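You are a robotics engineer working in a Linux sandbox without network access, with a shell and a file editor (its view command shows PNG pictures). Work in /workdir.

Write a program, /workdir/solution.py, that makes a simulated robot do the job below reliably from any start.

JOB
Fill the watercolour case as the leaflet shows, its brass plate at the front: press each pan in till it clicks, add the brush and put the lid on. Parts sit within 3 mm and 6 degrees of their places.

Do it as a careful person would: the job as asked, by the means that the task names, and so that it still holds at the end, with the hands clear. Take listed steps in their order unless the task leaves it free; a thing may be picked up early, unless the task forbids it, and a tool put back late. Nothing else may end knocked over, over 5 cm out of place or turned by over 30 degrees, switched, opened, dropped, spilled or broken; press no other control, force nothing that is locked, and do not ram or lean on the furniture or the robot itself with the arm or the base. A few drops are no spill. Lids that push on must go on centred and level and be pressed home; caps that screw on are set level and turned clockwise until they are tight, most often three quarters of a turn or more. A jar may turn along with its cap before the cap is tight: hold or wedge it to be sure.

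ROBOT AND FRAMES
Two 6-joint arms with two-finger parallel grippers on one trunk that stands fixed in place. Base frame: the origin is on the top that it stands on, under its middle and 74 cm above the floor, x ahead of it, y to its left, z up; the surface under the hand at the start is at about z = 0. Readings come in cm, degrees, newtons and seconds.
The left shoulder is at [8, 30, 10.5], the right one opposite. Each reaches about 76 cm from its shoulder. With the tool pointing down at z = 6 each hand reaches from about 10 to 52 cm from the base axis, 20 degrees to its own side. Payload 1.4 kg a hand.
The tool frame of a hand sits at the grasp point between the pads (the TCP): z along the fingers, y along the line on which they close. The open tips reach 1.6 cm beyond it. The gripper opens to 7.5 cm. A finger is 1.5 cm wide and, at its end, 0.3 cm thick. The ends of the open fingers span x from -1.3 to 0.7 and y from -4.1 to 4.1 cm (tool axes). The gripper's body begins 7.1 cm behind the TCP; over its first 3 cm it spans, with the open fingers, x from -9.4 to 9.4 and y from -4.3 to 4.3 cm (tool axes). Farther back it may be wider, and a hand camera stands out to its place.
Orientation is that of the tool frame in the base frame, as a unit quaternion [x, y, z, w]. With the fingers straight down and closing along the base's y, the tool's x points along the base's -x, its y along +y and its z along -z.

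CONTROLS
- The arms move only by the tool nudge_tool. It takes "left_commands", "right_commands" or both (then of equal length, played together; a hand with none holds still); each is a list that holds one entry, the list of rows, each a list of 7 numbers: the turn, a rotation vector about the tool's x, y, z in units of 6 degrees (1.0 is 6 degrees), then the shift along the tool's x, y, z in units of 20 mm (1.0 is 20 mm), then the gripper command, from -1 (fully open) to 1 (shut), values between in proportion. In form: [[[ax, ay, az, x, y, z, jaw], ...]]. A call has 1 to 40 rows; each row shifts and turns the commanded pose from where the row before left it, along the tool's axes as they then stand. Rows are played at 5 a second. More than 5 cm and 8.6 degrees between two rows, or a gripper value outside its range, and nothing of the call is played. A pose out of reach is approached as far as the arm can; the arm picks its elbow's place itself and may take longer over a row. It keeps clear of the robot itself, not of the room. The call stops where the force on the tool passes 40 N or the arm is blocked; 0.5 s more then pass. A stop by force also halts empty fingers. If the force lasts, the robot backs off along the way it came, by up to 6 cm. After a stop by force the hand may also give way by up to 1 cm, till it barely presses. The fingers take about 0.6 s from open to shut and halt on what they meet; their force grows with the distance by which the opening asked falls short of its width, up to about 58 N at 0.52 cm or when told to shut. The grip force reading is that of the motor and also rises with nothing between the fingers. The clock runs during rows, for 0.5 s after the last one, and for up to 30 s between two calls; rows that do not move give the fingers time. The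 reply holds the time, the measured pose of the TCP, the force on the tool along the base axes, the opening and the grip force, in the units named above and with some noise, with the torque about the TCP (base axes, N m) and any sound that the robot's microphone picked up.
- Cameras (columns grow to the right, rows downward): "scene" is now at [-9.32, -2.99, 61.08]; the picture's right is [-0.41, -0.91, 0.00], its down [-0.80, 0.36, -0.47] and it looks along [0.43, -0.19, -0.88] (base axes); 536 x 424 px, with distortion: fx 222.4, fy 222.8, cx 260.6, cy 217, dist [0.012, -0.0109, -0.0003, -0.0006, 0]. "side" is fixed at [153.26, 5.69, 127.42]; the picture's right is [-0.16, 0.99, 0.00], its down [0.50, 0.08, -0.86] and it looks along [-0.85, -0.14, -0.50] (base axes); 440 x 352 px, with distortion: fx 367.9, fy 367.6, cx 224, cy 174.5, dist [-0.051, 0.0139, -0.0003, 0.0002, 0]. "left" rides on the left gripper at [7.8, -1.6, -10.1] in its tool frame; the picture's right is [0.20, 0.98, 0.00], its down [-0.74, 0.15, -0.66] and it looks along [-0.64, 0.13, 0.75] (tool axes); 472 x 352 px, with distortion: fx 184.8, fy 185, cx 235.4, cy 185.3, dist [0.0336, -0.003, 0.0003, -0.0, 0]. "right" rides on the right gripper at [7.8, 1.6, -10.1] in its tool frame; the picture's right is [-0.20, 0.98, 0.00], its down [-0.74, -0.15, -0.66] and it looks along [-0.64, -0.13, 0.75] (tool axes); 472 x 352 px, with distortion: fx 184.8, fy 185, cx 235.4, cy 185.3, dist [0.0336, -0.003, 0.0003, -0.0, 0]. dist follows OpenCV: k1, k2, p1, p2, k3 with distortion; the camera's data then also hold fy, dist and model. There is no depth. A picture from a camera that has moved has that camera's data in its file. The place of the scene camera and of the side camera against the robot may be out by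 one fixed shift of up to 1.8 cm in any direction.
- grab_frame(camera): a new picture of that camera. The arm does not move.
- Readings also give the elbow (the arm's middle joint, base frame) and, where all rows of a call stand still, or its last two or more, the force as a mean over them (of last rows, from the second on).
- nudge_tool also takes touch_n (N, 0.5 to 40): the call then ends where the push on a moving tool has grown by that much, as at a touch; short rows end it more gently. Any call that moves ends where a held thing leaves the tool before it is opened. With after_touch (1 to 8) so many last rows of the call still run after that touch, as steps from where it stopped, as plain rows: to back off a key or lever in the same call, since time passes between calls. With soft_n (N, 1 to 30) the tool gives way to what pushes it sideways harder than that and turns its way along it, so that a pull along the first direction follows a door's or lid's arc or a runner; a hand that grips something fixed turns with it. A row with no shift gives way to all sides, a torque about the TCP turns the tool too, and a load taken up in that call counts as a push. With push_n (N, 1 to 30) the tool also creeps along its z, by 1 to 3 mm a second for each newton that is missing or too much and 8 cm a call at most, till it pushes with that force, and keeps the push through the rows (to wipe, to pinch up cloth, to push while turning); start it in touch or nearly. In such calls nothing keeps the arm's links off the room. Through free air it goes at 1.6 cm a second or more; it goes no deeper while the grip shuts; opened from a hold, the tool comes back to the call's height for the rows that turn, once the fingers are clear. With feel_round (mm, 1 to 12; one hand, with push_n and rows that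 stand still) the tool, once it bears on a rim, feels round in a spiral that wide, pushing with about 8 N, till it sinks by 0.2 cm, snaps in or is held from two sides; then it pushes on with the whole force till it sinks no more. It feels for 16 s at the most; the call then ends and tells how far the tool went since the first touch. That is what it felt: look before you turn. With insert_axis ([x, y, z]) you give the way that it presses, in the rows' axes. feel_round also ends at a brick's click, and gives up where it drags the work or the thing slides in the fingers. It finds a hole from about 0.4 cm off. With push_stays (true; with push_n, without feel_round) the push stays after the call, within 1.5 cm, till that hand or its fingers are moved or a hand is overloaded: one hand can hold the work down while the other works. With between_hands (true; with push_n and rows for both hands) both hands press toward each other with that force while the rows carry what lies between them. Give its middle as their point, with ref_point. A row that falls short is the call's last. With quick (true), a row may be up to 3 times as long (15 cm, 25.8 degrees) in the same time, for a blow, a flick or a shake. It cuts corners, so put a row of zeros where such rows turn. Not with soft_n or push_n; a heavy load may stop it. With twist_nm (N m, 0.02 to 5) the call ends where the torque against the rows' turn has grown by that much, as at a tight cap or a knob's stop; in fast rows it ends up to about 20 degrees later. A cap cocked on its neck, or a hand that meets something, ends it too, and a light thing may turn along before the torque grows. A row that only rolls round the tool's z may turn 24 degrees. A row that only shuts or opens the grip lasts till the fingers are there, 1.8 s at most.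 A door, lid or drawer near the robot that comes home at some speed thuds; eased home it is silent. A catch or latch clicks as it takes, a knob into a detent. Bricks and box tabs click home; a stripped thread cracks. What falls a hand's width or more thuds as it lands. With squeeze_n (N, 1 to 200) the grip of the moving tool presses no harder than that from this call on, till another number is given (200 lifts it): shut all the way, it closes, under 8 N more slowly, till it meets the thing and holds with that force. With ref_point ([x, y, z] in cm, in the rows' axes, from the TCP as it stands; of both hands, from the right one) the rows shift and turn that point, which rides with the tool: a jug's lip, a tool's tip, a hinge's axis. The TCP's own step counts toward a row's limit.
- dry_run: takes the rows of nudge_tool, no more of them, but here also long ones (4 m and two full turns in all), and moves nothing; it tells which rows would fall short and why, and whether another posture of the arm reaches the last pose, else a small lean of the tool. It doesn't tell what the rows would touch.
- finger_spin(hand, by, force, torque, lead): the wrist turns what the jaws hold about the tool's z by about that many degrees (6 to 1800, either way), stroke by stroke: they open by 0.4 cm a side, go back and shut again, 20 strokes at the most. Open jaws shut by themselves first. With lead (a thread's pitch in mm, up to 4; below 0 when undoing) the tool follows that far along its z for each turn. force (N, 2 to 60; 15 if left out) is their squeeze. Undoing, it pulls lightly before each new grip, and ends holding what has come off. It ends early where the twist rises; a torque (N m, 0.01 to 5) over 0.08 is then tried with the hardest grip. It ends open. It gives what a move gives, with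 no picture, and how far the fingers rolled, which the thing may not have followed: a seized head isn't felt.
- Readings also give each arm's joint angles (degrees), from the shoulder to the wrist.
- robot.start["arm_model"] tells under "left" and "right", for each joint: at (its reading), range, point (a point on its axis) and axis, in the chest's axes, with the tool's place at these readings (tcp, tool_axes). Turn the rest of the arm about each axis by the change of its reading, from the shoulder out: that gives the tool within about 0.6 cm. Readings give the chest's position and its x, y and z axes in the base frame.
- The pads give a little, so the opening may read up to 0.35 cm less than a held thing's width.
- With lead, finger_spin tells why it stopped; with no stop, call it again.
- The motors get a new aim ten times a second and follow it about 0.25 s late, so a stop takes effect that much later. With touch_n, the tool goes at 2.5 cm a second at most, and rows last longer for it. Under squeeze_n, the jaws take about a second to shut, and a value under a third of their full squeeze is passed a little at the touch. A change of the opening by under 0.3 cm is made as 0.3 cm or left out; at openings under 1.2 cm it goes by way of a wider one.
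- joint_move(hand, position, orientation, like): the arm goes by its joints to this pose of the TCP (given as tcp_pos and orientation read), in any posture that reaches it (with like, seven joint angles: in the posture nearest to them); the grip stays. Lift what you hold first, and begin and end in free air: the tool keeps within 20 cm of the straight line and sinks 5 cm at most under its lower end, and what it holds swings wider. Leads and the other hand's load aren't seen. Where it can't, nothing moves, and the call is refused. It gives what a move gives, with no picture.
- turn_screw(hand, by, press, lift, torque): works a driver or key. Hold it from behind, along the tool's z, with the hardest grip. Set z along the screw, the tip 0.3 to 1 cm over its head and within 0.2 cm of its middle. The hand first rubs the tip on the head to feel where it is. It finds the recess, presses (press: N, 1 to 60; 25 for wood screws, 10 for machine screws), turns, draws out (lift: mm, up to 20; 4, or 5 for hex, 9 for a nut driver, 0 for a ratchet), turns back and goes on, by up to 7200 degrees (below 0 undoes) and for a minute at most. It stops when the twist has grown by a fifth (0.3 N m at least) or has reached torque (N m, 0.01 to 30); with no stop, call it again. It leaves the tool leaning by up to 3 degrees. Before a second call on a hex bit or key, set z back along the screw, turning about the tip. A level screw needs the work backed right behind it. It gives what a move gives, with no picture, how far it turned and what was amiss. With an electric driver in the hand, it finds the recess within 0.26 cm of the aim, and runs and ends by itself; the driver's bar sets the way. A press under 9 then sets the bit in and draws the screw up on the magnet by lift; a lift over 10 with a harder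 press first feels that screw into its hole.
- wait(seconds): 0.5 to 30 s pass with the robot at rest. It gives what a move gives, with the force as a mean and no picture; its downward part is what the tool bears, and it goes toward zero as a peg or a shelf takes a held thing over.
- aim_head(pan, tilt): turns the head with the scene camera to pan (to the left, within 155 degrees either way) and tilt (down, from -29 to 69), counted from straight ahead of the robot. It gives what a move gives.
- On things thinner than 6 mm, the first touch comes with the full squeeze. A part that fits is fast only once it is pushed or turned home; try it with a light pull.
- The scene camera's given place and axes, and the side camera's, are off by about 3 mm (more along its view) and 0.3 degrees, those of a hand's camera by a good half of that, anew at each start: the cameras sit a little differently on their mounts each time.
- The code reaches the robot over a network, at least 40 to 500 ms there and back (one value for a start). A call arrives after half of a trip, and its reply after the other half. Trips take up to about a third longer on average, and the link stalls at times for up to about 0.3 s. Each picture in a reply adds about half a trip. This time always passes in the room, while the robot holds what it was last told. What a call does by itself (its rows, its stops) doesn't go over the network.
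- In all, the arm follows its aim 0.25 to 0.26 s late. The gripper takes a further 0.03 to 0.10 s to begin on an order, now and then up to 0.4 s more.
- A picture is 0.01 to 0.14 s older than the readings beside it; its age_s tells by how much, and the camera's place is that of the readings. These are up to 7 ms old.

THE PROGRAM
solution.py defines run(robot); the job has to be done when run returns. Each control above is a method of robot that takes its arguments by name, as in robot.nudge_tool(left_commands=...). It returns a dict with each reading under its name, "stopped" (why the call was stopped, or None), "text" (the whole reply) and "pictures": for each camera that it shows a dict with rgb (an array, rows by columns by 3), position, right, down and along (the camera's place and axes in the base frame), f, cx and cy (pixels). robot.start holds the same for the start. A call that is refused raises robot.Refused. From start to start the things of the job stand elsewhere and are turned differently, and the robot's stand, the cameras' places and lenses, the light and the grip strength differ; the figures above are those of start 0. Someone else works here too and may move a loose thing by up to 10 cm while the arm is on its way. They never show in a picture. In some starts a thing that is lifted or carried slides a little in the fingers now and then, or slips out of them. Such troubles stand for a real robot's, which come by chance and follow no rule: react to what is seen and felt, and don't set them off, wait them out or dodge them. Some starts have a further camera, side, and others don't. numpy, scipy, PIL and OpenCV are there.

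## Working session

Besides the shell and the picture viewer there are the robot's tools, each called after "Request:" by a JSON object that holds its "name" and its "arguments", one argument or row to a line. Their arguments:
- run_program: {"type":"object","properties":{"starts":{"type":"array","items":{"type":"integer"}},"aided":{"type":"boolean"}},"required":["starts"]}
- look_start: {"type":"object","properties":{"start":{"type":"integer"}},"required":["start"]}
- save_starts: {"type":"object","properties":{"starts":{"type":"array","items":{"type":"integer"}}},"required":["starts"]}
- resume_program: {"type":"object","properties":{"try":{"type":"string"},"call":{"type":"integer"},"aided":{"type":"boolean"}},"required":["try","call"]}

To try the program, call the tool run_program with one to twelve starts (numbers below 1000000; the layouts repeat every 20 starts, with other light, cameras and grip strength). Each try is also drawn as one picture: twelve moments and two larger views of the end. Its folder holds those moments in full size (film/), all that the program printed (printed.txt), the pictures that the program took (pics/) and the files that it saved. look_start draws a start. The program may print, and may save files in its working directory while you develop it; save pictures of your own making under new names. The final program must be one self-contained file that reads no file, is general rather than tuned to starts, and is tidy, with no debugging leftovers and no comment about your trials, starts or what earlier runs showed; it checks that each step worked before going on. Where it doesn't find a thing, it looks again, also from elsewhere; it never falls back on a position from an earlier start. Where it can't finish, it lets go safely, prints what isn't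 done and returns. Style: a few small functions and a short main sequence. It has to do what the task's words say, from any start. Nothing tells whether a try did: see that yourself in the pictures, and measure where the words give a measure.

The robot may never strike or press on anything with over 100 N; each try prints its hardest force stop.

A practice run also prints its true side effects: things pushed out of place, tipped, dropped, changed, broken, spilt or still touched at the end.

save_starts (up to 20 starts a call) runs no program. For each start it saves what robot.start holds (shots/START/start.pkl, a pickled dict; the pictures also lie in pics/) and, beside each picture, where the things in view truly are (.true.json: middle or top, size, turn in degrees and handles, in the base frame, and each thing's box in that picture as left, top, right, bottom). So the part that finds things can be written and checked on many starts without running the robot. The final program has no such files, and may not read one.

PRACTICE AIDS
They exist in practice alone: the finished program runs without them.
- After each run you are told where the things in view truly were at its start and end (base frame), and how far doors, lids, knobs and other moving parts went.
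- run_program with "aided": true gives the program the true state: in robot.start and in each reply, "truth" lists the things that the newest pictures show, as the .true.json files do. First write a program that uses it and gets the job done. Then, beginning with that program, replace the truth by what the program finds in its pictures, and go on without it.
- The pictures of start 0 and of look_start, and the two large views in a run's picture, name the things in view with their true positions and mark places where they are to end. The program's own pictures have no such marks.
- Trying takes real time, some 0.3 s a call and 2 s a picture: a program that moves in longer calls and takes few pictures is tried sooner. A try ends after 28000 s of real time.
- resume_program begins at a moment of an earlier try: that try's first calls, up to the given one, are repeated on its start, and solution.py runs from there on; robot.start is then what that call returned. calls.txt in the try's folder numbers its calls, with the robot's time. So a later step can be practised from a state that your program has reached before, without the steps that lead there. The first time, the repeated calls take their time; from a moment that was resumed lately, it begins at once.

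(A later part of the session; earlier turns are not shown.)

```bash
cd /workdir && wc -l src/*.py && cat dev/mk.sh && cat src/d_job.py
```

```text
   83 src/a_geo.py
   80 src/b_mod.py
  175 src/b_vis.py
   82 src/b_w_find.py
  262 src/c_arm.py
  597 src/d_job.py
 1279 total
cd /workdir; (cat src/*.py; for f in "$@"; do cat $f; done) > solution.py
# ---------------------------------------------------------------- keeping track of the things

WORKPLACE = np.array([28.0, -15.0])   # the middle of the area in which the search begins
CASE_HALF, PAN_HALF = np.array([12.5, 8.8]), np.array([PAN_WIDTH, PAN_LENGTH]) / 2


def clearances(where, half, points):
    """How far each point is outside a level rectangle with these half sides."""
    own = abs(apply(inv(level(where)), points)[:, :2]) - half
    return norm(np.maximum(own, 0), axis=1) + np.minimum(own.max(1), 0)


def facing(thing, like):
    """Of the two poses of a thing that looks the same turned round, the one nearer to like."""
    return thing if thing[:3, 0] @ like[:3, 0] > 0 else thing @ turn("Z", 180)


class Bench:
    """The two arms and the last known poses of the things."""

    def __init__(self, robot):
        self.robot, self.left, self.right = robot, Arm(robot, "left"), Arm(robot, "right")
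        self.right.home = self.right.eased(grip(26, -52, 9, -20))
        self.head_error = np.zeros(3)
        self.case = self.lid = self.brush = None
        self.pans = {}       # the loose ones
        self.cells = []      # where pans lay at first, on their board
        self.seated = []
        self.mishaps = 0     # in the present step
        self.strays = []     # where a hand last let go of something in such a mishap

    def overview(self):
        """Takes the arms aside and gives the head camera's picture."""
        self.left.rest()
        self.right.rest()
        picture = Picture(self.robot.grab_frame(camera="scene")["pictures"]["scene"])
        picture.place[:3, 3] -= self.head_error
        picture.hide(self.left.solids(self.left.reading) + self.right.solids(self.right.reading), 0)
        return picture

    def views(self, near):
        """Pictures from the right hand, from several spots round a place."""
        foot = self.right.base * [1, 1, 0]
        for x, y, roll in ((0, 0, 0), (0, 0, 70), (0, 0, -70), (-9, 0, 0), (9, 0, 0), (0, 10, 0), (0, -10, 0)):
            x, y = near + [x, y] - foot[:2]
            bearing, radius = np.clip(np.degrees(np.arctan2(y, x)), -65, 60), np.clip(np.hypot(x, y), 21, 40)
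            self.right.travel(pose(foot) @ turn("Z", bearing) @ grip(radius, 0, 10, -roll))
            yield self.right.look()

    def seek(self, name, find, places, pictures=()):
        """Looks for a thing round each of the places, first in the given pictures and then with the right hand."""
        for near in places:
            for picture in itertools.chain(pictures, self.views(near)):
                found = find(picture, near, 24)
                if found is not None:
                    return found
        raise Trouble(f"the {name} was not found")

    def case_solids(self):
        """The case as a background for other things."""
        return placed(self.case, case_model(self.seated, shaded=True))

    def find_case(self, picture, near, radius):
        return find_case(picture, near, radius, case_model(self.seated))

    def pan_fits(self, picture, guesses, colour):
        """The fits from these guesses that are not afloat, nor sunk in an empty pocket, nor where another pan is."""
        others = [(other @ PAN_MIDDLE)[:3, 3] for other in self.other_pans(colour)]
        for guess in guesses:
            pan, share = fit_pan(picture, guess, colour, self.case_solids())
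            middle, (low, high) = (pan @ PAN_MIDDLE)[:3, 3], (1.65, 6) if self.in_case(pan) else (.15, 3.4)
            if low < middle[2] < high and all(norm(middle - other) > 1.8 for other in others):
                yield pan, share

    def find_pan(self, picture, near, radius, colour):
        """In a hand's picture. A toppled pan is unlikely, and has to match much better than an upright one."""
        guesses = [guess for roll in (0, 90, -90, 180) for guess in pan_guesses(picture, near, radius, colour, 0, roll)]
        return best([(pan, share - .3 * toppled(pan)) for pan, share in self.pan_fits(picture, guesses, colour)], .4)

    def sight_pan(self, picture, colour):
        """Finds a pan again in a hand's picture, about as it was last seen."""
        known = self.pans[colour]
        fits = self.pan_fits(picture, [known] + pan_guesses(picture, known[:2, 3], 4, colour, 0), colour)
        pan = best([(facing(pan, known), share) for pan, share in fits], .35)
        if pan is None or norm(untwist(inv(known) @ pan)[:3]) > 35:
            raise Trouble(f"the {colour} pan is not where it was")
        return pan

    def survey(self):
        """Finds the case and the loose pans anew."""
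        picture = self.overview()
        case = self.seek("case", self.find_case, [WORKPLACE if self.case is None else self.case[:2, 3]], [picture])
        self.case = flat(*case[:2, 3], 0, yaw_of(case))
        picture.hide(placed(case, case_model()), 1)
        if self.lid is not None:
            picture.hide(placed(self.lid, [block(both(13), both(9), (0, 1), DARK)]), 1)
        near = np.mean([cell[:2, 3] for cell in self.cells], 0) if self.cells else case[:2, 3] + [0, 28]
        self.pans = {colour: pan for colour in PAINTS if colour not in self.seated
                     for pan in pan_guesses(picture, near, 23, colour, .2)[:1]}
        return case

    def sight_case(self, picture, around=()):
        """Fits the case in the right hand's picture, and makes sure that the fit is not out by a pocket."""
        solids = case_model(self.seated)
        case, share = fit(picture, self.case, solids, (2, 2, 2, 1, 1, 1), 1.8, around)
        if share < .5 or np.argmin([picture.mismatch(placed(case @ shift(x), solids)) for x in (0, *both(PITCH))]):
            raise Trouble("the case is not where it was")
        return case

    def true_up(self, picture):
        """Trues the right arm against the case, and keeps the head camera in step with it."""
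        case = self.right.learn(self.sight_case(picture), 0, (.3, .3, .1))
        self.head_error[:2] += (self.case - case)[:2, 3] / 2
        self.case = case

    def align(self):
        """Finds the case with the right hand, and measures how far off the head camera sees it."""
        before, arm = self.survey(), self.right
        self.case = arm.learn(self.seek("case", self.find_case, [before[:2, 3]]), 0, (.3, .3, .1))
        arm.travel(grip(*self.case[:2, 3], 7, 80))
        by_hand = arm.learn(self.sight_case(arm.look()), 0, (.3, .3, .1))
        if apart(before, self.survey()) > .6:
            raise Trouble("the case was moved")
        self.case, self.head_error = by_hand, self.head_error + (before - by_hand)[:3, 3]

    def sight(self, arm, thing, solids, play, name):
        """Fits a thing that should be near this pose in a new picture from the hand."""
        thing, share = fit(arm.look(), thing, solids, play, .8, self.case_solids())
        if share < .35:
            raise Trouble(f"the {name} is not where it was")
        return thing

    def sight_held(self, solids, play):
        """Fits what the right hand holds, and the case under it."""
        arm = self.right
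        picture = arm.look()
        thing, share = fit(picture, arm.tool() @ arm.held, solids, play, .7, self.case_solids())
        if share > .4:
            arm.held = inv(arm.tool()) @ thing
        picture.hide(placed(arm.tool() @ arm.held, solids), 2)
        self.true_up(picture)

    def in_case(self, thing):
        return clearances(self.case, CASE_HALF, [thing[:3, 3]])[0] < 0

    def other_pans(self, colour):
        return [pan for other, pan in self.pans.items() if other != colour] + [self.case @ pocket(c) for c in self.seated]

    def room(self, points, colour):
        """How far these points are from the other pans and the case's walls, where those stand higher."""
        height = points[:, 2].min()
        rooms = [clearances(pan, PAN_HALF, points) for pan in self.other_pans(colour) if pan[2, 3] + PAN_HEIGHT > height]
        if height < WALL:
            rooms.append(abs(clearances(self.case, CASE_HALF - .4, points)) - .4)
        return np.min(rooms, initial=3)


def get_bearings(bench):
    """Trues the arms and the head camera against the case, and finds the lid, the brush and the pans."""
    for arm in (bench.left, bench.right):
        arm.calibrate(bench.robot.start["pictures"][arm.hand])
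    bench.align()
    bench.lid = bench.seek("lid", find_lid, [bench.case[:2, 3] - [0, 27]], [bench.overview()])
    bench.brush = bench.seek("brush", find_brush, [bench.lid[:2, 3] - [0, 10]])
    bench.survey()
    bench.cells = list(bench.pans.values())


# ---------------------------------------------------------------- the case

PAN_GRIP = 1.1   # how high above a pan's foot the fingertips take it, so that they stay clear of the steel plate
LEANS = (-6, -13, -20)


def brush_grip(bench, case, margin):
    """A grip that reaches both the brush and its place in the case, or None."""
    arm = bench.right
    holds = [grip(x, 0, -.5, yaw, lean) for lean in (0, 10, -10, 20, -20) for x in (0, 1.5) for yaw in (0, 180)]
    holds = [hold for hold in holds if arm.slack(bench.brush @ hold) > -2.5
             and all(arm.reaches(case @ shift(z=z) @ hold, margin) for z in (CRADLE, 6))]
    return max(holds, key=lambda hold: min(arm.slack(bench.brush @ hold), 1), default=None)


def workable(bench, case, margin):
    """Whether the brass plate is at the front and the right hand reaches all places in the case."""
    places = [case @ pocket(colour) @ grip(0, 0, PAN_GRIP, 180, LEANS[1]) for colour in PAINTS if colour not in bench.seated]
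    return (abs(wrap(yaw_of(case) + 90)) < 30 and all(bench.right.reaches(place, margin) for place in places)
            and brush_grip(bench, case, margin) is not None)


def better_place(bench):
    """A workable pose for the case, near the present one and clear of the boards."""
    x, y = bench.case[:2, 3]
    pans = [pan[:3, 3] for pan in bench.cells + list(bench.pans.values())]
    rim = edge_points(placed(bench.lid, [block(*map(both, CASE_HALF), (0, .1), DARK)]), 1)[0]

    def cost(case):
        room = min(clearances(case, CASE_HALF, pans).min() - 3.5, clearances(case, CASE_HALF, rim).min() - 1.5)
        return apart(case, bench.case) + abs(yaw_of(case) + 90) / 10 + 10 * max(2 - room, 0)

    places = itertools.product(np.arange(24, max(x, 30) + 1), y + np.arange(-12, 13), [0], (-90, -80, -70))
    for case in sorted(itertools.starmap(flat, places), key=cost):
        if workable(bench, case, 2):
            return case
    raise Trouble("there is no room for the case")


def shift_case(bench, goal):
    """Takes the case by a wall and carries it to the goal, or as far toward it as the wrist turns."""
    arm, start = bench.right, level(bench.case)
    way, angle = goal[:3, 3] - start[:3, 3], wrap(yaw_of(goal) - yaw_of(start))
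    walls = [(0, -8.4, 0), (0, 8.4, 0), (12.1, 0, 90), (-12.1, 0, 90)]
    for part, (x, y, yaw), flip in itertools.product((1, .6, .3), walls, (0, 180)):
        hold = grip(x, y, PLATE + .4, yaw + flip)
        stations = [pose(way * t) @ start @ turn("Z", angle * t) for t in np.linspace(0, part, 7)]
        if all(arm.reaches(shift(z=2) @ station @ hold, 1.5) for station in stations):
            break
    else:
        raise Trouble("no wall of the case is within reach")
    arm.gap = 2.6
    for go, height in ((arm.travel, 4), (arm.move, 2.5)):
        go(shift(z=height) @ bench.case @ hold)
        bench.true_up(arm.look())
    arm.settle(shift(z=2.2) @ bench.case @ hold, .4)
    arm.take(bench.case, hold, .78, 200)
    arm.held = None   # after a mishap it is let go where it is
    arm.move(*[shift(z=2.5) @ station @ hold for station in stations], step=1, free=False)
    arm.move(stations[-1] @ hold, step=.7, free=False)
    arm.release(1.8)
    bench.case = stations[-1]


def ready_case(bench):
    """Looks at everything anew, and sets the case so that it can be worked on."""
    if bench.mishaps in (3, 6):
        bench.align()
    bench.survey()
    for _ in range(4):
        if workable(bench, bench.case, .7):
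            return
        shift_case(bench, better_place(bench))
        bench.survey()
    raise Trouble("the case could not be set straight")


def fit_in(bench, seat, solids, half, way, lift, play):
    """Dips a corner of the held thing into its seat in the case, draws it against the rim, levels it and presses.

    way says which corner, and lift how much higher the opposite sides are meanwhile. Tells whether it went in.
    """
    arm, corner, slopes = bench.right, shift(*way * half), way * np.degrees(lift / half / 2)

    def at(x, y, z, pitch=1, roll=1):
        tilt = corner @ turn("XY", [-roll * slopes[1], pitch * slopes[0]]) @ inv(corner)
        return bench.case @ seat @ shift(*way * [x, y], z) @ tilt @ inv(arm.held)

    for go, height in ((arm.travel, 3.8), (arm.move, 2.2)):
        go(at(-.35, -.35, height))
        bench.sight_held(solids, play)
    arm.settle(at(-.35, -.35, 2.1), .35)
    arm.settle(at(-.35, -.35, .9), (.17, .17, .3))
    for station in ((-.35, -.35, -.1), (.6, .6, -.35), (.6, .5, -.4, 1, 0), (.5, .1, -.6, 0, 0)):
        arm.move(at(*station), step=.5, free=False)
    inside = (inv(bench.case @ seat) @ arm.tool() @ arm.held)[2, 3] < .4
    arm.press(at(0, 0, 0, 0, 0), 23 if inside else 10)
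    return inside or arm.clicked


# ---------------------------------------------------------------- the pans

def pan_width(hold):
    return PAN_LENGTH if abs(hold[1, 1]) > .7 else PAN_WIDTH


def pan_room(bench, colour, pan):
    return bench.room(apply(pan, [(x, y, 0) for x in both(PAN_HALF[0]) for y in both(PAN_HALF[1])] + [(0, 0, 0)]), colour)


def finger_room(bench, colour, pan, hold):
    tips = [(x, side * (pan_width(hold) / 2 + .9), TIP) for x in (-.8, 0, .7) for side in (-1, 1)]
    return bench.room(apply(pan @ hold, tips), colour)


def pan_grips(bench, arm, colour, pan, yaws=(0, 180), leans=LEANS, margin=1.5, room=.35):
    """The grips that reach a pan and leave room for the fingers; yaws 0 and 180 take it by its ends."""
    holds = [grip(0, 0, PAN_GRIP, yaw, lean) for lean in leans for yaw in yaws]
    if arm is bench.right and apart(pan, bench.left.home) < 18:
        return []
    return [hold for hold in holds
            if clears(pan @ hold) and arm.reaches(pan @ hold, margin) and finger_room(bench, colour, pan, hold) > room]


def pan_options(bench, colour, room):
    """All ways in which either arm can take a pan, as (arm, hold), the easiest first."""
    pan = bench.pans[colour]
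    yaws, leans = ((0, 180), range(-175, 180, 5)) if toppled(pan) else ((90, 270, 0, 180), LEANS + (8,))

    def strain(option):
        arm, hold = option
        return (abs(arm.joints(pan @ hold)[5]) / 60 + (lean_of(hold) / 20) ** 2
                - min(finger_room(bench, colour, pan, hold), 1) - 2 * min(arm.slack(pan @ hold), 2))

    return sorted(((arm, hold) for arm in (bench.left, bench.right)
                   for hold in pan_grips(bench, arm, colour, pan, yaws, leans, -2, room)), key=strain)


def approach_pan(bench, arm, colour, hold, gap):
    """Brings the fingers to just over a pan, and gives its pose."""
    pan = bench.pans[colour]
    (bench.left if arm is bench.right else bench.right).rest()
    arm.gap, bench.strays = gap, [pan[:2, 3]]
    arm.travel(shift(z=3.8) @ pan @ hold)
    pan = bench.sight_pan(arm.look(), colour)
    if tilt_of(pan) < 9 and any(apart(pan, cell) < 2 for cell in bench.cells):
        pan = level(arm.learn(pan, BOARD, (2, 2, .2)))
    for height in (2.4, 1.4):
        arm.move(shift(z=height) @ settled(pan) @ hold)
        pan = bench.sight(arm, settled(pan), pan_model(colour, toppled(pan)), (.7, .7, 4, .6, .6, .3), f"{colour} pan")
    arm.settle(shift(z=1.3) @ settled(pan) @ hold, (.35, .35, .6))
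    return settled(pan)


def take_pan(bench, arm, colour, hold):
    """Picks a pan up, and gives the pose that it had."""
    pan = approach_pan(bench, arm, colour, hold, pan_width(hold) + 1.4)
    arm.take(pan, hold, pan_width(hold) - .1)
    return pan


def drag_pan(bench, arm, colour, hold):
    """Draws a pan that leaves the fingers no room into the open, with the fingertips on its top."""
    pan = approach_pan(bench, arm, colour, hold, 2)
    ways = [pose(apply(turn("Z", yaw), (2, 0, 0))) for yaw in range(0, 360, 30)]
    way = max(ways, key=lambda way: pan_room(bench, colour, way @ pan))
    arm.move(shift(z=.1) @ pan @ hold, way @ shift(z=.1) @ pan @ hold, step=.5, free=False)
    arm.rise()


def righted(hold):
    """The grip in which to let go of a pan: upright, or else turned so far that it tips over onto its next face."""
    if lean_of(hold) < 30:
        return hold
    tips = shift(z=.7 if lean_of(hold) < 110 else 2.7) @ hold @ shift(z=TIP)
    leant = (tips @ turn("Y", angle) @ shift(z=-TIP) for angle in sorted(range(-180, 180, 2), key=abs))
    return next(tool for tool in leant if clears(shift(z=BOARD) @ tool))


def free_cell(bench, arm, colour, hold):
    """A free place on the board that this arm reaches, and from which the right hand can take the pan by its ends."""
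    spots = [flat(*cell[:2, 3], BOARD, yaw) for cell in bench.cells for yaw in (90, -90)]
    spots = [spot for spot in spots if pan_room(bench, colour, spot) > 1 and not bench.in_case(spot)
             and arm.reaches(spot @ hold, 1) and pan_grips(bench, bench.right, colour, spot)]
    return min(spots, key=lambda spot: apart(spot, bench.case) / 3 - pan_room(bench, colour, spot), default=None)


def bring_pan_near(bench, colour):
    """Moves a pan that the right hand cannot take by its ends to where it can."""
    for arm, hold in pan_options(bench, colour, .35):
        spot = free_cell(bench, arm, colour, righted(hold))
        if spot is not None:
            error = (take_pan(bench, arm, colour, hold) - bench.pans[colour])[:3, 3] * [1, 1, 0]
            bench.strays = [spot[:2, 3]]
            return arm.set_down(pose(error * (norm(error) < 2.5)) @ spot @ righted(hold))
    for arm, hold in pan_options(bench, colour, -1)[:1]:
        return drag_pan(bench, arm, colour, hold)
    raise Trouble(f"the {colour} pan is out of reach")


def locate_pan(bench, colour):
    """The head camera's find stands, unless a mishap casts doubt on it; then the hand looks."""
    pan = bench.pans.get(colour)
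    doubtful = bench.mishaps and bench.strays
    if pan is None or doubtful and (bench.mishaps % 2 == 0 or norm(pan[:2, 3] - bench.strays[0]) > 12):
        places = bench.strays + [(bench.case if pan is None else pan)[:2, 3]]
        pan = bench.pans[colour] = settled(bench.seek(f"{colour} pan", partial(bench.find_pan, colour=colour), places))
    return pan


def pick_pan(bench, colour):
    """Gets a pan into the right hand, by its ends."""
    for _ in range(4):
        ready_case(bench)
        holds = pan_grips(bench, bench.right, colour, locate_pan(bench, colour))
        if holds:
            return take_pan(bench, bench.right, colour, holds[0])
        bring_pan_near(bench, colour)
    raise Trouble(f"the {colour} pan could not be brought within reach")


def press_with_fingertips(bench, colour):
    """For a pan that slides in the grip before it clicks."""
    arm, hold = bench.right, pocket(colour) @ grip(0, 0, PAN_HEIGHT, 180, LEANS[1])
    arm.travel(shift(z=2.5) @ bench.case @ hold)
    bench.true_up(arm.look())
    arm.gap = 2.2
    arm.settle(shift(z=1.2) @ bench.case @ hold, .3)
    arm.move(bench.case @ hold, step=1, free=False)
    arm.press(bench.case @ hold, 26)
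    arm.rise()


def insert_pan(bench, colour):
    arm, seat = bench.right, pocket(colour)
    pick_pan(bench, colour)
    arm.held = facing(arm.held, inv(grip(yaw=180)))
    for side in (1, -1):
        way = np.array([-np.sign(seat[0, 3]), side * (-1) ** bench.mishaps])
        if fit_in(bench, seat, pan_model(colour), PAN_HALF, way, .4, (.3, 8, .3, .6, .05, .4)):
            break
    bench.strays = [arm.tool()[:2, 3]]
    arm.release()


def add_pan(bench, colour):
    """The click tells that a pan is home."""
    for step in (insert_pan, press_with_fingertips):
        if not bench.right.clicked:
            step(bench, colour)
    if not bench.right.clicked:
        raise Trouble(f"the {colour} pan did not click")
    bench.seated.append(colour)
    bench.right.clicked = False


# ---------------------------------------------------------------- the brush and the lid

BRUSH_SEAT = shift(z=CRADLE)


def take_brush(bench):
    arm, solids = bench.right, brush_model()
    bench.brush = brush = bench.seek("brush", find_brush, bench.strays + [bench.brush[:2, 3]])
    hold = brush_grip(bench, bench.case, 0)
    if hold is None:
        raise Trouble("the brush is out of reach")
    arm.gap = 2 if bench.in_case(brush) else 3
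    arm.travel(shift(z=4.5) @ level(brush) @ hold @ shift(3))   # from here both ends show
    brush = bench.sight(arm, brush, solids, (.1, 2, 2, 1, .6, .6), "brush")
    arm.move(shift(z=1.8) @ level(brush) @ hold)
    brush = bench.sight(arm, brush, solids, (.1, .3, 2, .03, .5, .03), "brush")
    arm.settle(shift(z=1.4) @ level(brush) @ hold, (.4, .13, .4))
    arm.take(brush, inv(brush) @ level(brush) @ hold, 1.0, 25)


def brush_offset(bench):
    """Checks from the side that the brush lies in its cradles, and tells how far it is off along them."""
    arm, solids = bench.right, case_model(bench.seated)
    arm.travel(bench.case @ grip(0, -2, 6.5, 90))
    picture = arm.look()
    case = bench.sight_case(picture)
    bench.brush, share = fit(picture, case @ BRUSH_SEAT, brush_model(), (.1, 2, 3, 1, .5, .5), 1, placed(case, solids))
    miss = untwist(inv(case @ BRUSH_SEAT) @ bench.brush)
    if share < .5 or norm(miss[:3]) > 3 or abs(miss[4]) > .25 or miss[5] > .45:
        raise Trouble("the brush is not in its cradles")
    return miss[3]


def slide_brush(bench, laid, offset):
    """Takes the brush again where the hand laid it, and slides it to the middle."""
    arm = bench.right
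    arm.gap = 2
    arm.travel(shift(z=2) @ laid)
    arm.settle(shift(z=1.2) @ laid, (.4, .15, .4))
    arm.take(bench.brush, inv(bench.brush) @ laid, 1.0, 25)
    arm.settle(pose(-offset * bench.case[:3, 0]) @ shift(z=.1) @ arm.tool(), (.05, .25, .25))


def add_brush(bench):
    """Lays the brush in its cradles, with the bristles to the right."""
    arm = bench.right

    def at(height):
        return shift(z=height) @ bench.case @ BRUSH_SEAT @ inv(arm.held)

    ready_case(bench)
    take_brush(bench)
    for go, height in ((arm.travel, 3.2), (arm.move, 1.6)):
        go(at(height))
        bench.sight_held(brush_model(), (.1, 1, .5, .03, .05, .03))
    arm.settle(at(1.2), (.2, .15, .3))
    arm.settle(at(.25), (.1, .3, .25))
    arm.move(at(-.1), step=.3, free=False)
    laid, bench.strays = arm.tool(), [arm.tool()[:2, 3]]
    for tolerance in (.1, .12, .15, .18):
        arm.release(.6)
        offset = brush_offset(bench)
        if abs(offset) < tolerance:
            return
        slide_brush(bench, laid, offset)
    raise Trouble("the brush is not centred")


def take_lid(bench):
    """Takes the lid by its knob, and gives the seat in the case that suits this grip."""
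    arm = bench.right
    bench.lid = lid = bench.seek("lid", find_lid, bench.strays + [bench.lid[:2, 3]])
    options = [(grip(z=1.3, yaw=yaw), shift(z=WALL - LIP) @ turn("Z", flip)) for yaw in range(0, 360, 15) for flip in (0, 180)]

    def strain(option):
        tools = [place @ option[0] for place in (lid, bench.case @ option[1])]
        return max(abs(arm.joints(tool)[5]) + 180 * (not arm.reaches(tool, 1)) for tool in tools)

    hold, seat = min(options, key=strain)
    arm.gap = 5
    for go, height in ((arm.travel, 4.5), (arm.move, 2.7)):
        go(shift(z=height) @ lid @ hold)
        lid = bench.sight(arm, lid, lid_model(), (2, 2, 2, 1, 1, 1), "lid")
    arm.take(lid, hold, 2.85)
    arm.move(shift(z=5) @ arm.tool())
    return seat


def lid_is_home(bench, seat):
    """Whether the lid is centred with none of its corners on the rim; looks from another side if it does not show well."""
    arm, solids = bench.right, lid_model()
    outline = [(x, y, 0) for x in both(CASE_HALF[0]) for y in both(CASE_HALF[1])]
    for yaw in (30, 90, 150):
        arm.travel(bench.case @ grip(z=10.7, yaw=yaw))
        picture = arm.look()
        with suppress(Trouble):
            case = bench.sight_case(picture, placed(bench.case @ seat, solids))
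            lid, share = fit(picture, case @ seat, solids, (2, 2, 2, .5, .5, .5), .8, placed(case, case_model(bench.seated)))
            if share > .45:
                return apply(inv(case @ seat) @ lid, outline)[:, 2].max() < .38 and apart(lid, case) < .3
    return False


def add_lid(bench):
    arm = bench.right
    if bench.strays:   # the lid may lie on the case, which then must not be carried
        bench.survey()
    else:
        ready_case(bench)
    seat = take_lid(bench)
    fit_in(bench, seat, lid_model(), CASE_HALF - .85, np.array([1, 1]) * (-1) ** bench.mishaps, .6, (2, 2, 2, .2, .2, .2))
    bench.strays = [arm.tool()[:2, 3]]
    arm.release(2)
    arm.move(shift(z=4) @ arm.tool())
    if not lid_is_home(bench, seat):
        raise Trouble("the lid is not home")


# ---------------------------------------------------------------- the job

def let_go(bench):
    """After a mishap: puts back what a hand still holds, and opens it."""
    for arm in (bench.left, bench.right):
        if arm.gap == 0:
            with suppress(Trouble):
                if arm.held is not None:
                    arm.set_down(arm.taken_at)
            with suppress(Trouble):
                arm.release(1.2 if arm.gap == 0 else 0)
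            bench.strays = [arm.tool()[:2, 3]]


def attempt(step, bench, *colour):
    """Does a step, and begins it afresh after a mishap."""
    bench.mishaps, bench.strays = 0, []
    while True:
        try:
            return step(bench, *colour)
        except Trouble as trouble:
            print(f"Mishap: {trouble}.")
            let_go(bench)
            bench.mishaps += 1
            if bench.mishaps == 8:
                raise


def easiest_first(bench, colours):
    """Pans that the right hand can take at once come first: they leave room on the board for the others."""
    def effort(colour):
        pan = bench.pans.get(colour, bench.case)
        return not pan_grips(bench, bench.right, colour, pan), apart(pan, pose(bench.right.base))

    return sorted(colours, key=effort)


def run(robot):
    bench, colours = Bench(robot), list(PAINTS)
    to_do = [f"the {colour} pan" for colour in colours] + ["the brush", "the lid"]
    try:
        attempt(get_bearings, bench)
        for first in range(0, len(colours), 3):   # the leaflet adds three pans in each of its steps
            for colour in easiest_first(bench, colours[first:first + 3]):
                attempt(add_pan, bench, colour)
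                to_do.remove(f"the {colour} pan")
        for step in (add_brush, add_lid):
            attempt(step, bench)
            to_do.pop(0)
        print("Done: the pans are clicked in, the brush is in and the lid is on.")
    except Trouble as trouble:
        print(f"Not done: {', '.join(to_do)}, because {trouble}.")
    for arm in (bench.left, bench.right):
        with suppress(Trouble):
            arm.rest()
```

```bash
cd /workdir && cat src/a_geo.py src/c_arm.py
```

```text
"""Fills the watercolour case as its leaflet shows: twelve pans, then the brush, then the lid.

Things are modelled as coloured boxes. The head camera finds them roughly; the hand cameras fit
the models to their edges, which also tells how far the arm's readings are out. Lengths are in cm,
angles in degrees, and a pose is a 4 x 4 matrix.
"""
import itertools
from contextlib import suppress
from functools import partial

import cv2
import numpy as np
from numpy.linalg import inv, norm
from scipy import ndimage
from scipy.optimize import least_squares
from scipy.spatial.transform import Rotation


class Trouble(Exception):
    """A step did not work."""


# ---------------------------------------------------------------- poses

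def pose(position=(0, 0, 0), rotation=np.eye(3)):
    matrix = np.eye(4)
    matrix[:3, :3], matrix[:3, 3] = rotation, position
    return matrix


def shift(x=0, y=0, z=0):
    return pose((x, y, z))


def turn(axes, angles):
    return pose(rotation=Rotation.from_euler(axes, angles, degrees=True).as_matrix())


def flat(x, y, z, yaw):
    return shift(x, y, z) @ turn("Z", yaw)


def twist(change):
    return pose(change[3:], Rotation.from_rotvec(change[:3], degrees=True).as_matrix())


def untwist(matrix):
    return np.r_[Rotation.from_matrix(matrix[:3, :3]).as_rotvec(degrees=True), matrix[:3, 3]]


def apply(matrix, points):
    return np.asarray(points, float) @ matrix[:3, :3].T + matrix[:3, 3]


def yaw_of(matrix):
    return np.degrees(np.arctan2(matrix[1, 0], matrix[0, 0]))


def tilt_of(matrix):
    return np.degrees(np.arccos(np.clip(matrix[2, 2], -1, 1)))


def level(matrix):
    return flat(*matrix[:3, 3], yaw_of(matrix))


def settled(matrix):
    """The pose of a thing that lies flat, unless it clearly leans."""
    return level(matrix) if tilt_of(matrix) < 6 else matrix


def toppled(matrix):
    return tilt_of(matrix) > 45


def wrap(angle):
    return (angle + 180) % 360 - 180


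def apart(a, b):
    return norm(a[:2, 3] - b[:2, 3])


# ---------------------------------------------------------------- the arms

UPPER_ARM, FOREARM, WRIST, TOOL = 26.4, (-6.0, 24.5), 7.4, (4.4, 0, 16.63)
LOWEST = np.array([-140, -60, 40, -80, -80, -115])   # an elbow stretched farther than this moves poorly
HIGHEST = np.array([140, 110, 165, 84, 80, 115])
FRICTION = np.array([.22, .55, .48, .36, .32, .34])   # by how much each joint trails its command
TIP = 1.6          # the fingertips lie this far beyond the TCP
FULL_GAP = 7.5
CARRY = 8.0        # at this height of the TCP, a held thing clears everything


def grip(x=0, y=0, z=0, yaw=0, lean=0):
    """The tool's pose with its fingertips at this point. At yaw 0 the camera is toward -x; a negative lean lowers it."""
    return flat(x, y, z, yaw) @ turn("Y", 180 + lean) @ shift(z=-TIP)


def lean_of(tool):
    return 180 - tilt_of(tool)


def clears(tool):
    """Whether the gripper's body stays higher than the walls of the case."""
    return apply(tool, [(x, y, -7.1) for x in both(9.4) for y in both(4.3)])[:, 2].min() > WALL + .4


class Linkage:
    """The geometry of one arm."""

    def __init__(self, hand):
        self.base = np.array([6.0, 30.0 if hand == "left" else -30.0, 10.5])

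    def links(self, q):
        """The frames of the upper arm, the forearm and the tool."""
        upper = pose(self.base) @ turn("Z", q[0]) @ shift(2) @ turn("Y", q[1])
        fore = upper @ shift(z=UPPER_ARM) @ turn("Y", q[2])
        wrist = fore @ shift(FOREARM[0], 0, FOREARM[1]) @ turn("Y", q[3]) @ shift(z=WRIST)
        return upper, fore, wrist @ turn("XZ", q[4:]) @ pose(TOOL)

    def forward(self, q):
        return self.links(q)[2]

    def polar(self, tool):
        """Bearing, radius and height of the wrist, then the tool's pitch, swing and roll."""
        x, y, z = apply(tool, -np.array(TOOL)) - self.base
        bearing = np.degrees(np.arctan2(y, x))
        pitch, swing, roll = Rotation.from_matrix((turn("Z", -bearing) @ tool)[:3, :3]).as_euler("YXZ", degrees=True)
        return np.array([bearing, np.hypot(x, y), z, pitch % 360, swing, roll])

    def joints(self, tool):
        bearing, r, z, pitch, swing, roll = self.polar(tool)
        r, z = r - 2 - WRIST * np.sin(np.radians(pitch)), z - WRIST * np.cos(np.radians(pitch))
        a, b = UPPER_ARM, np.hypot(*FOREARM)
        bend = np.arccos(np.clip((r * r + z * z - a * a - b * b) / (2 * a * b), -1, 1))
        shoulder = np.degrees(np.arctan2(r, z) - np.arctan2(b * np.sin(bend), a + b * np.cos(bend)))
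        elbow = np.degrees(bend - np.arctan2(*FOREARM))
        return np.array([bearing, shoulder, elbow, pitch - shoulder - elbow, swing, roll])

    def path(self, start, end, step):
        """Poses from start to end that swing round the arm's base."""
        a, b = self.polar(start), self.polar(end)

        def between(t):
            p = a + (b - a) * t
            tool = pose(self.base) @ turn("Z", p[0]) @ shift(p[1], 0, p[2]) @ turn("YXZ", p[3:]) @ pose(TOOL)
            return shift(z=start[2, 3] + (end[2, 3] - start[2, 3]) * t - tool[2, 3]) @ tool

        parts = np.array([untwist(inv(between(t)) @ between(t + 1 / 8)) for t in np.arange(8) / 8])
        count = int(np.ceil(8 * max(norm(parts[:, :3], axis=1).max() / 7, norm(parts[:, 3:], axis=1).max() / step, .1)))
        return [between(t) for t in np.linspace(0, 1, count + 1)[1:]]

    def solids(self, tool):
        upper, fore, tool = self.links(self.joints(tool))
        return (placed(upper, [block(both(5), both(5), (-5, 31), DARK)])
                + placed(fore, [block((-10, 4), both(5), (-4, 32), DARK)])
                + placed(tool, [block(both(9.4), both(5), (-24, -7), DARK), block((-4, 2), both(5.5), (-7, 2), DARK)])
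                + placed(pose(self.base), [block(both(5), both(11), (-11, -9), DARK), block(both(5), both(5), (-9, 0), DARK)]))


class Arm(Linkage):
    """One arm with its hand and camera. Poses given to it are true ones: it allows for the offsets of its joints."""

    def __init__(self, robot, hand):
        super().__init__(hand)
        self.robot, self.hand = robot, hand
        self.note(robot.start)
        self.aim = self.home = self.reading   # aim is the commanded pose
        self.gap, self.clicked = FULL_GAP, False
        self.held = self.taken_at = None      # what it holds, in the tool frame, and the tool's pose when it took it
        self.caution = 0                      # added to all margins of reach
        self.mount = self.given_mount = inv(self.reading) @ camera_pose(robot.start["pictures"][hand])
        self.offsets = np.zeros(6)
        slopes = self.slopes(lambda tool: tool[:3, 3])
        self.doubt = inv(np.eye(6) / 2 ** 2 + slopes.T @ slopes / .4 ** 2)

    def note(self, reply):
        rotation = Rotation.from_quat(reply[self.hand + "_orientation"]).as_matrix()
        self.reading, self.width = pose(reply[self.hand + "_tcp_pos"], rotation), reply[self.hand + "_finger_gap"]
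        self.force = reply[self.hand + "_contact_force"][2]

    def tool(self):
        return self.forward(self.joints(self.reading) + self.offsets)

    def slack(self, tool):
        """About how many cm this pose is from the joints' limits, and from where fingers or camera meet a base."""
        q, foot, other_foot = self.joints(tool) - self.offsets, pose(self.base), pose(self.base * [1, -1, 1])
        return min(*(q - LOWEST) / [2, 2, 5, 2, 2, 2], *(HIGHEST - q) / 2, apart(tool, foot) - 14.5,
                   apart(tool @ self.mount, foot) - 10, apart(tool, other_foot) - 24)

    def reaches(self, tool, margin):
        return self.slack(tool) > margin + self.caution

    def eased(self, tool):
        """The pose, leant outward or drawn outward as little as brings it within reach."""
        outward = flat(*tool[:3, 3], self.polar(tool)[0])
        near = apart(tool, pose(self.base)) < 25
        for amount in range(0, 45, 2):
            eased = outward @ (shift(amount / 4) if near else turn("Y", -amount)) @ inv(outward) @ tool
            if self.slack(eased) > 0:
                return eased
        return tool

    def play(self, aims, **options):
        """Sends the commanded pose through the given ones, a row each."""
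        rows = []
        for aim in aims:
            change = untwist(inv(self.aim) @ aim)
            parts = 1 + int(max(norm(change[:3]) / 8.5, norm(change[3:]) / 4.9))
            rows += [[*(change / parts / [6, 6, 6, 2, 2, 2]).tolist(), 1 - 2 * self.gap / FULL_GAP]] * parts
            self.aim = self.aim @ np.linalg.matrix_power(twist(change / parts), parts)
        for first in range(0, len(rows), 40):
            self.send(rows[first:first + 40], options)

    def send(self, rows, options):
        try:
            reply = self.robot.nudge_tool(**{self.hand + "_commands": [rows]}, **options)
        except self.robot.Refused as refusal:
            self.aim = self.reading
            raise Trouble(refusal)
        self.note(reply)
        self.clicked = (self.clicked or "heard: snap" in reply["text"]) and "heard: pop" not in reply["text"]
        slipped = self.held is not None and (self.width < .3 or "left the tool" in reply["text"])
        short = "out of reach" in reply["text"] and apart(self.aim, self.reading) > 2
        if slipped:
            self.held = None
        if short:
            self.caution = min(self.caution + .7, 2)
        if reply["stopped"] or slipped or short:
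            self.aim = self.reading
            raise Trouble(reply["stopped"] or f"the {self.hand} hand " + ("lost its hold" if slipped else "fell short"))

    def move(self, *targets, step=1.5, free=True):
        """Goes through the targets, leading each joint by its friction. free says that the hand meets nothing."""
        poses = [self.reading]
        for target in targets:
            poses += self.path(poses[-1], self.forward(self.joints(target) - self.offsets), step)
        start = q = self.joints(poses[0])
        lead, aims = np.clip(self.joints(self.aim) - q, -FRICTION, FRICTION), []
        for goal in map(self.joints, poses[1:]):
            moving = abs(goal - q) > .06
            lead, q = np.where(moving, np.sign(goal - q) * FRICTION, lead), np.where(moving, goal, q)
            aims.append(self.forward(q + lead))
        self.play(aims + aims[-1:] * 2 * free)
        if free:   # where the joints stopped otherwise than friction explains, weight or drift has shifted the aim
            q = self.joints(self.reading)
            lag = self.joints(self.aim) - q
            excess = lag - np.where(abs(q - start) > .12, lead, np.clip(lag, -FRICTION, FRICTION))
            self.aim = self.forward(q + lag - excess + .5 * np.clip(excess, -.4, .4))

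    def settle(self, target, tolerance):
        """Goes to the target and takes out what the soft joints leave over; tolerance is along the tool's axes."""
        for tries_left in range(6, -1, -1):
            miss = untwist(inv(target) @ self.tool())
            if not tries_left or norm(miss[3:] / tolerance) < 1 and norm(miss[:3]) < 1.5:
                break
            self.move(target, step=1)
        if norm(miss[3:]) > .8:
            raise Trouble(f"the {self.hand} hand did not get to its place")

    def raised(self, tool):
        return self.eased(shift(z=max(CARRY - tool[2, 3], 0)) @ tool)

    def rise(self):
        now = self.tool()
        if now[2, 3] < CARRY - .8:
            self.move(self.eased(shift(z=min(2, CARRY - .8 - now[2, 3])) @ now), self.raised(now))

    def travel(self, target):
        """Goes up, across and down to the target."""
        self.rise()
        self.move(self.raised(target), self.eased(target), step=3.5)

    def rest(self):
        if apart(self.tool(), self.home) > 3:
            self.travel(self.home)

    def press(self, target, force):
        """Leans on what is under the hand until it clicks or bears this force, and eases off."""
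        for depth in (2.2, 3.4, 4.6):
            if not self.clicked and self.force < force:
                self.move(shift(z=-depth) @ target, step=1, free=False)
        self.move(self.tool(), free=False)

    def take(self, thing, hold, width, squeeze=50):
        """Grips a thing of this width; hold is the tool's pose in the thing's frame."""
        self.settle(thing @ hold, (.3, .3, .13))
        self.gap, self.taken_at, self.clicked = 0, self.tool(), False
        self.play([self.aim], squeeze_n=squeeze)
        if abs(self.width - width) > .45:
            raise Trouble("the fingers did not close on it")
        left_over = [0, 1, 0, 1, 0, 1]   # the pads square the thing up and centre it
        self.held = inv(hold @ twist(untwist(inv(thing @ hold) @ self.tool()) * left_over))

    def release(self, opening=1.1):
        """Opens the fingers by so much, and lifts them clear."""
        self.held, self.gap = None, min(self.width + opening, FULL_GAP)
        self.play([self.aim])
        self.rise()

    def set_down(self, target):
        self.travel(shift(z=2.5) @ target)
        self.move(shift(z=-.15) @ target, step=.6, free=False)
        self.release()

    def slopes(self, measure):
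        """How a measure of the tool's pose changes with each joint."""
        q = self.joints(self.reading) + self.offsets
        return np.stack([measure(self.forward(q + step)) - measure(self.forward(q - step)) for step in np.eye(6) / 2], 1)

    def learn(self, seen, height, spread):
        """Adjusts the offsets so that a thing seen at this pose stands level at its height; gives its pose anew."""
        relative = inv(self.tool()) @ seen

        def miss(tool):
            thing = tool @ relative
            return np.r_[np.degrees(thing[:2, 2]), thing[2, 3] - height]

        slopes = self.slopes(miss)
        self.doubt += np.eye(6) * .1 ** 2
        gain = self.doubt @ slopes.T @ inv(slopes @ self.doubt @ slopes.T + np.diag(np.square(spread)))
        self.offsets = self.offsets - gain @ miss(self.tool())
        self.doubt -= gain @ slopes @ self.doubt
        return self.tool() @ relative

    def calibrate(self, data):
        """Finds where the camera truly sits, from the fingertips in its picture."""
        picture, fingers = Picture(data), finger_model(self.width)
        picture.place = self.mount
        picture.clear[205:] = 0
        where, share = fit(picture, np.eye(4), fingers[:2], (.1, .1, .1, .25, .25, .25), around=fingers[2:])
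        if share > .6:
            self.mount = inv(where) @ self.mount

    def look(self):
        picture = Picture(self.robot.grab_frame(camera=self.hand)["pictures"][self.hand])
        self.reading = picture.place @ inv(self.given_mount)
        picture.place = self.tool() @ self.mount
        picture.clear[250:] = 0   # the gripper's body
        picture.in_the_way = placed(self.tool(), finger_model(self.width))
        picture.hide(picture.in_the_way, 2)
        return picture
```

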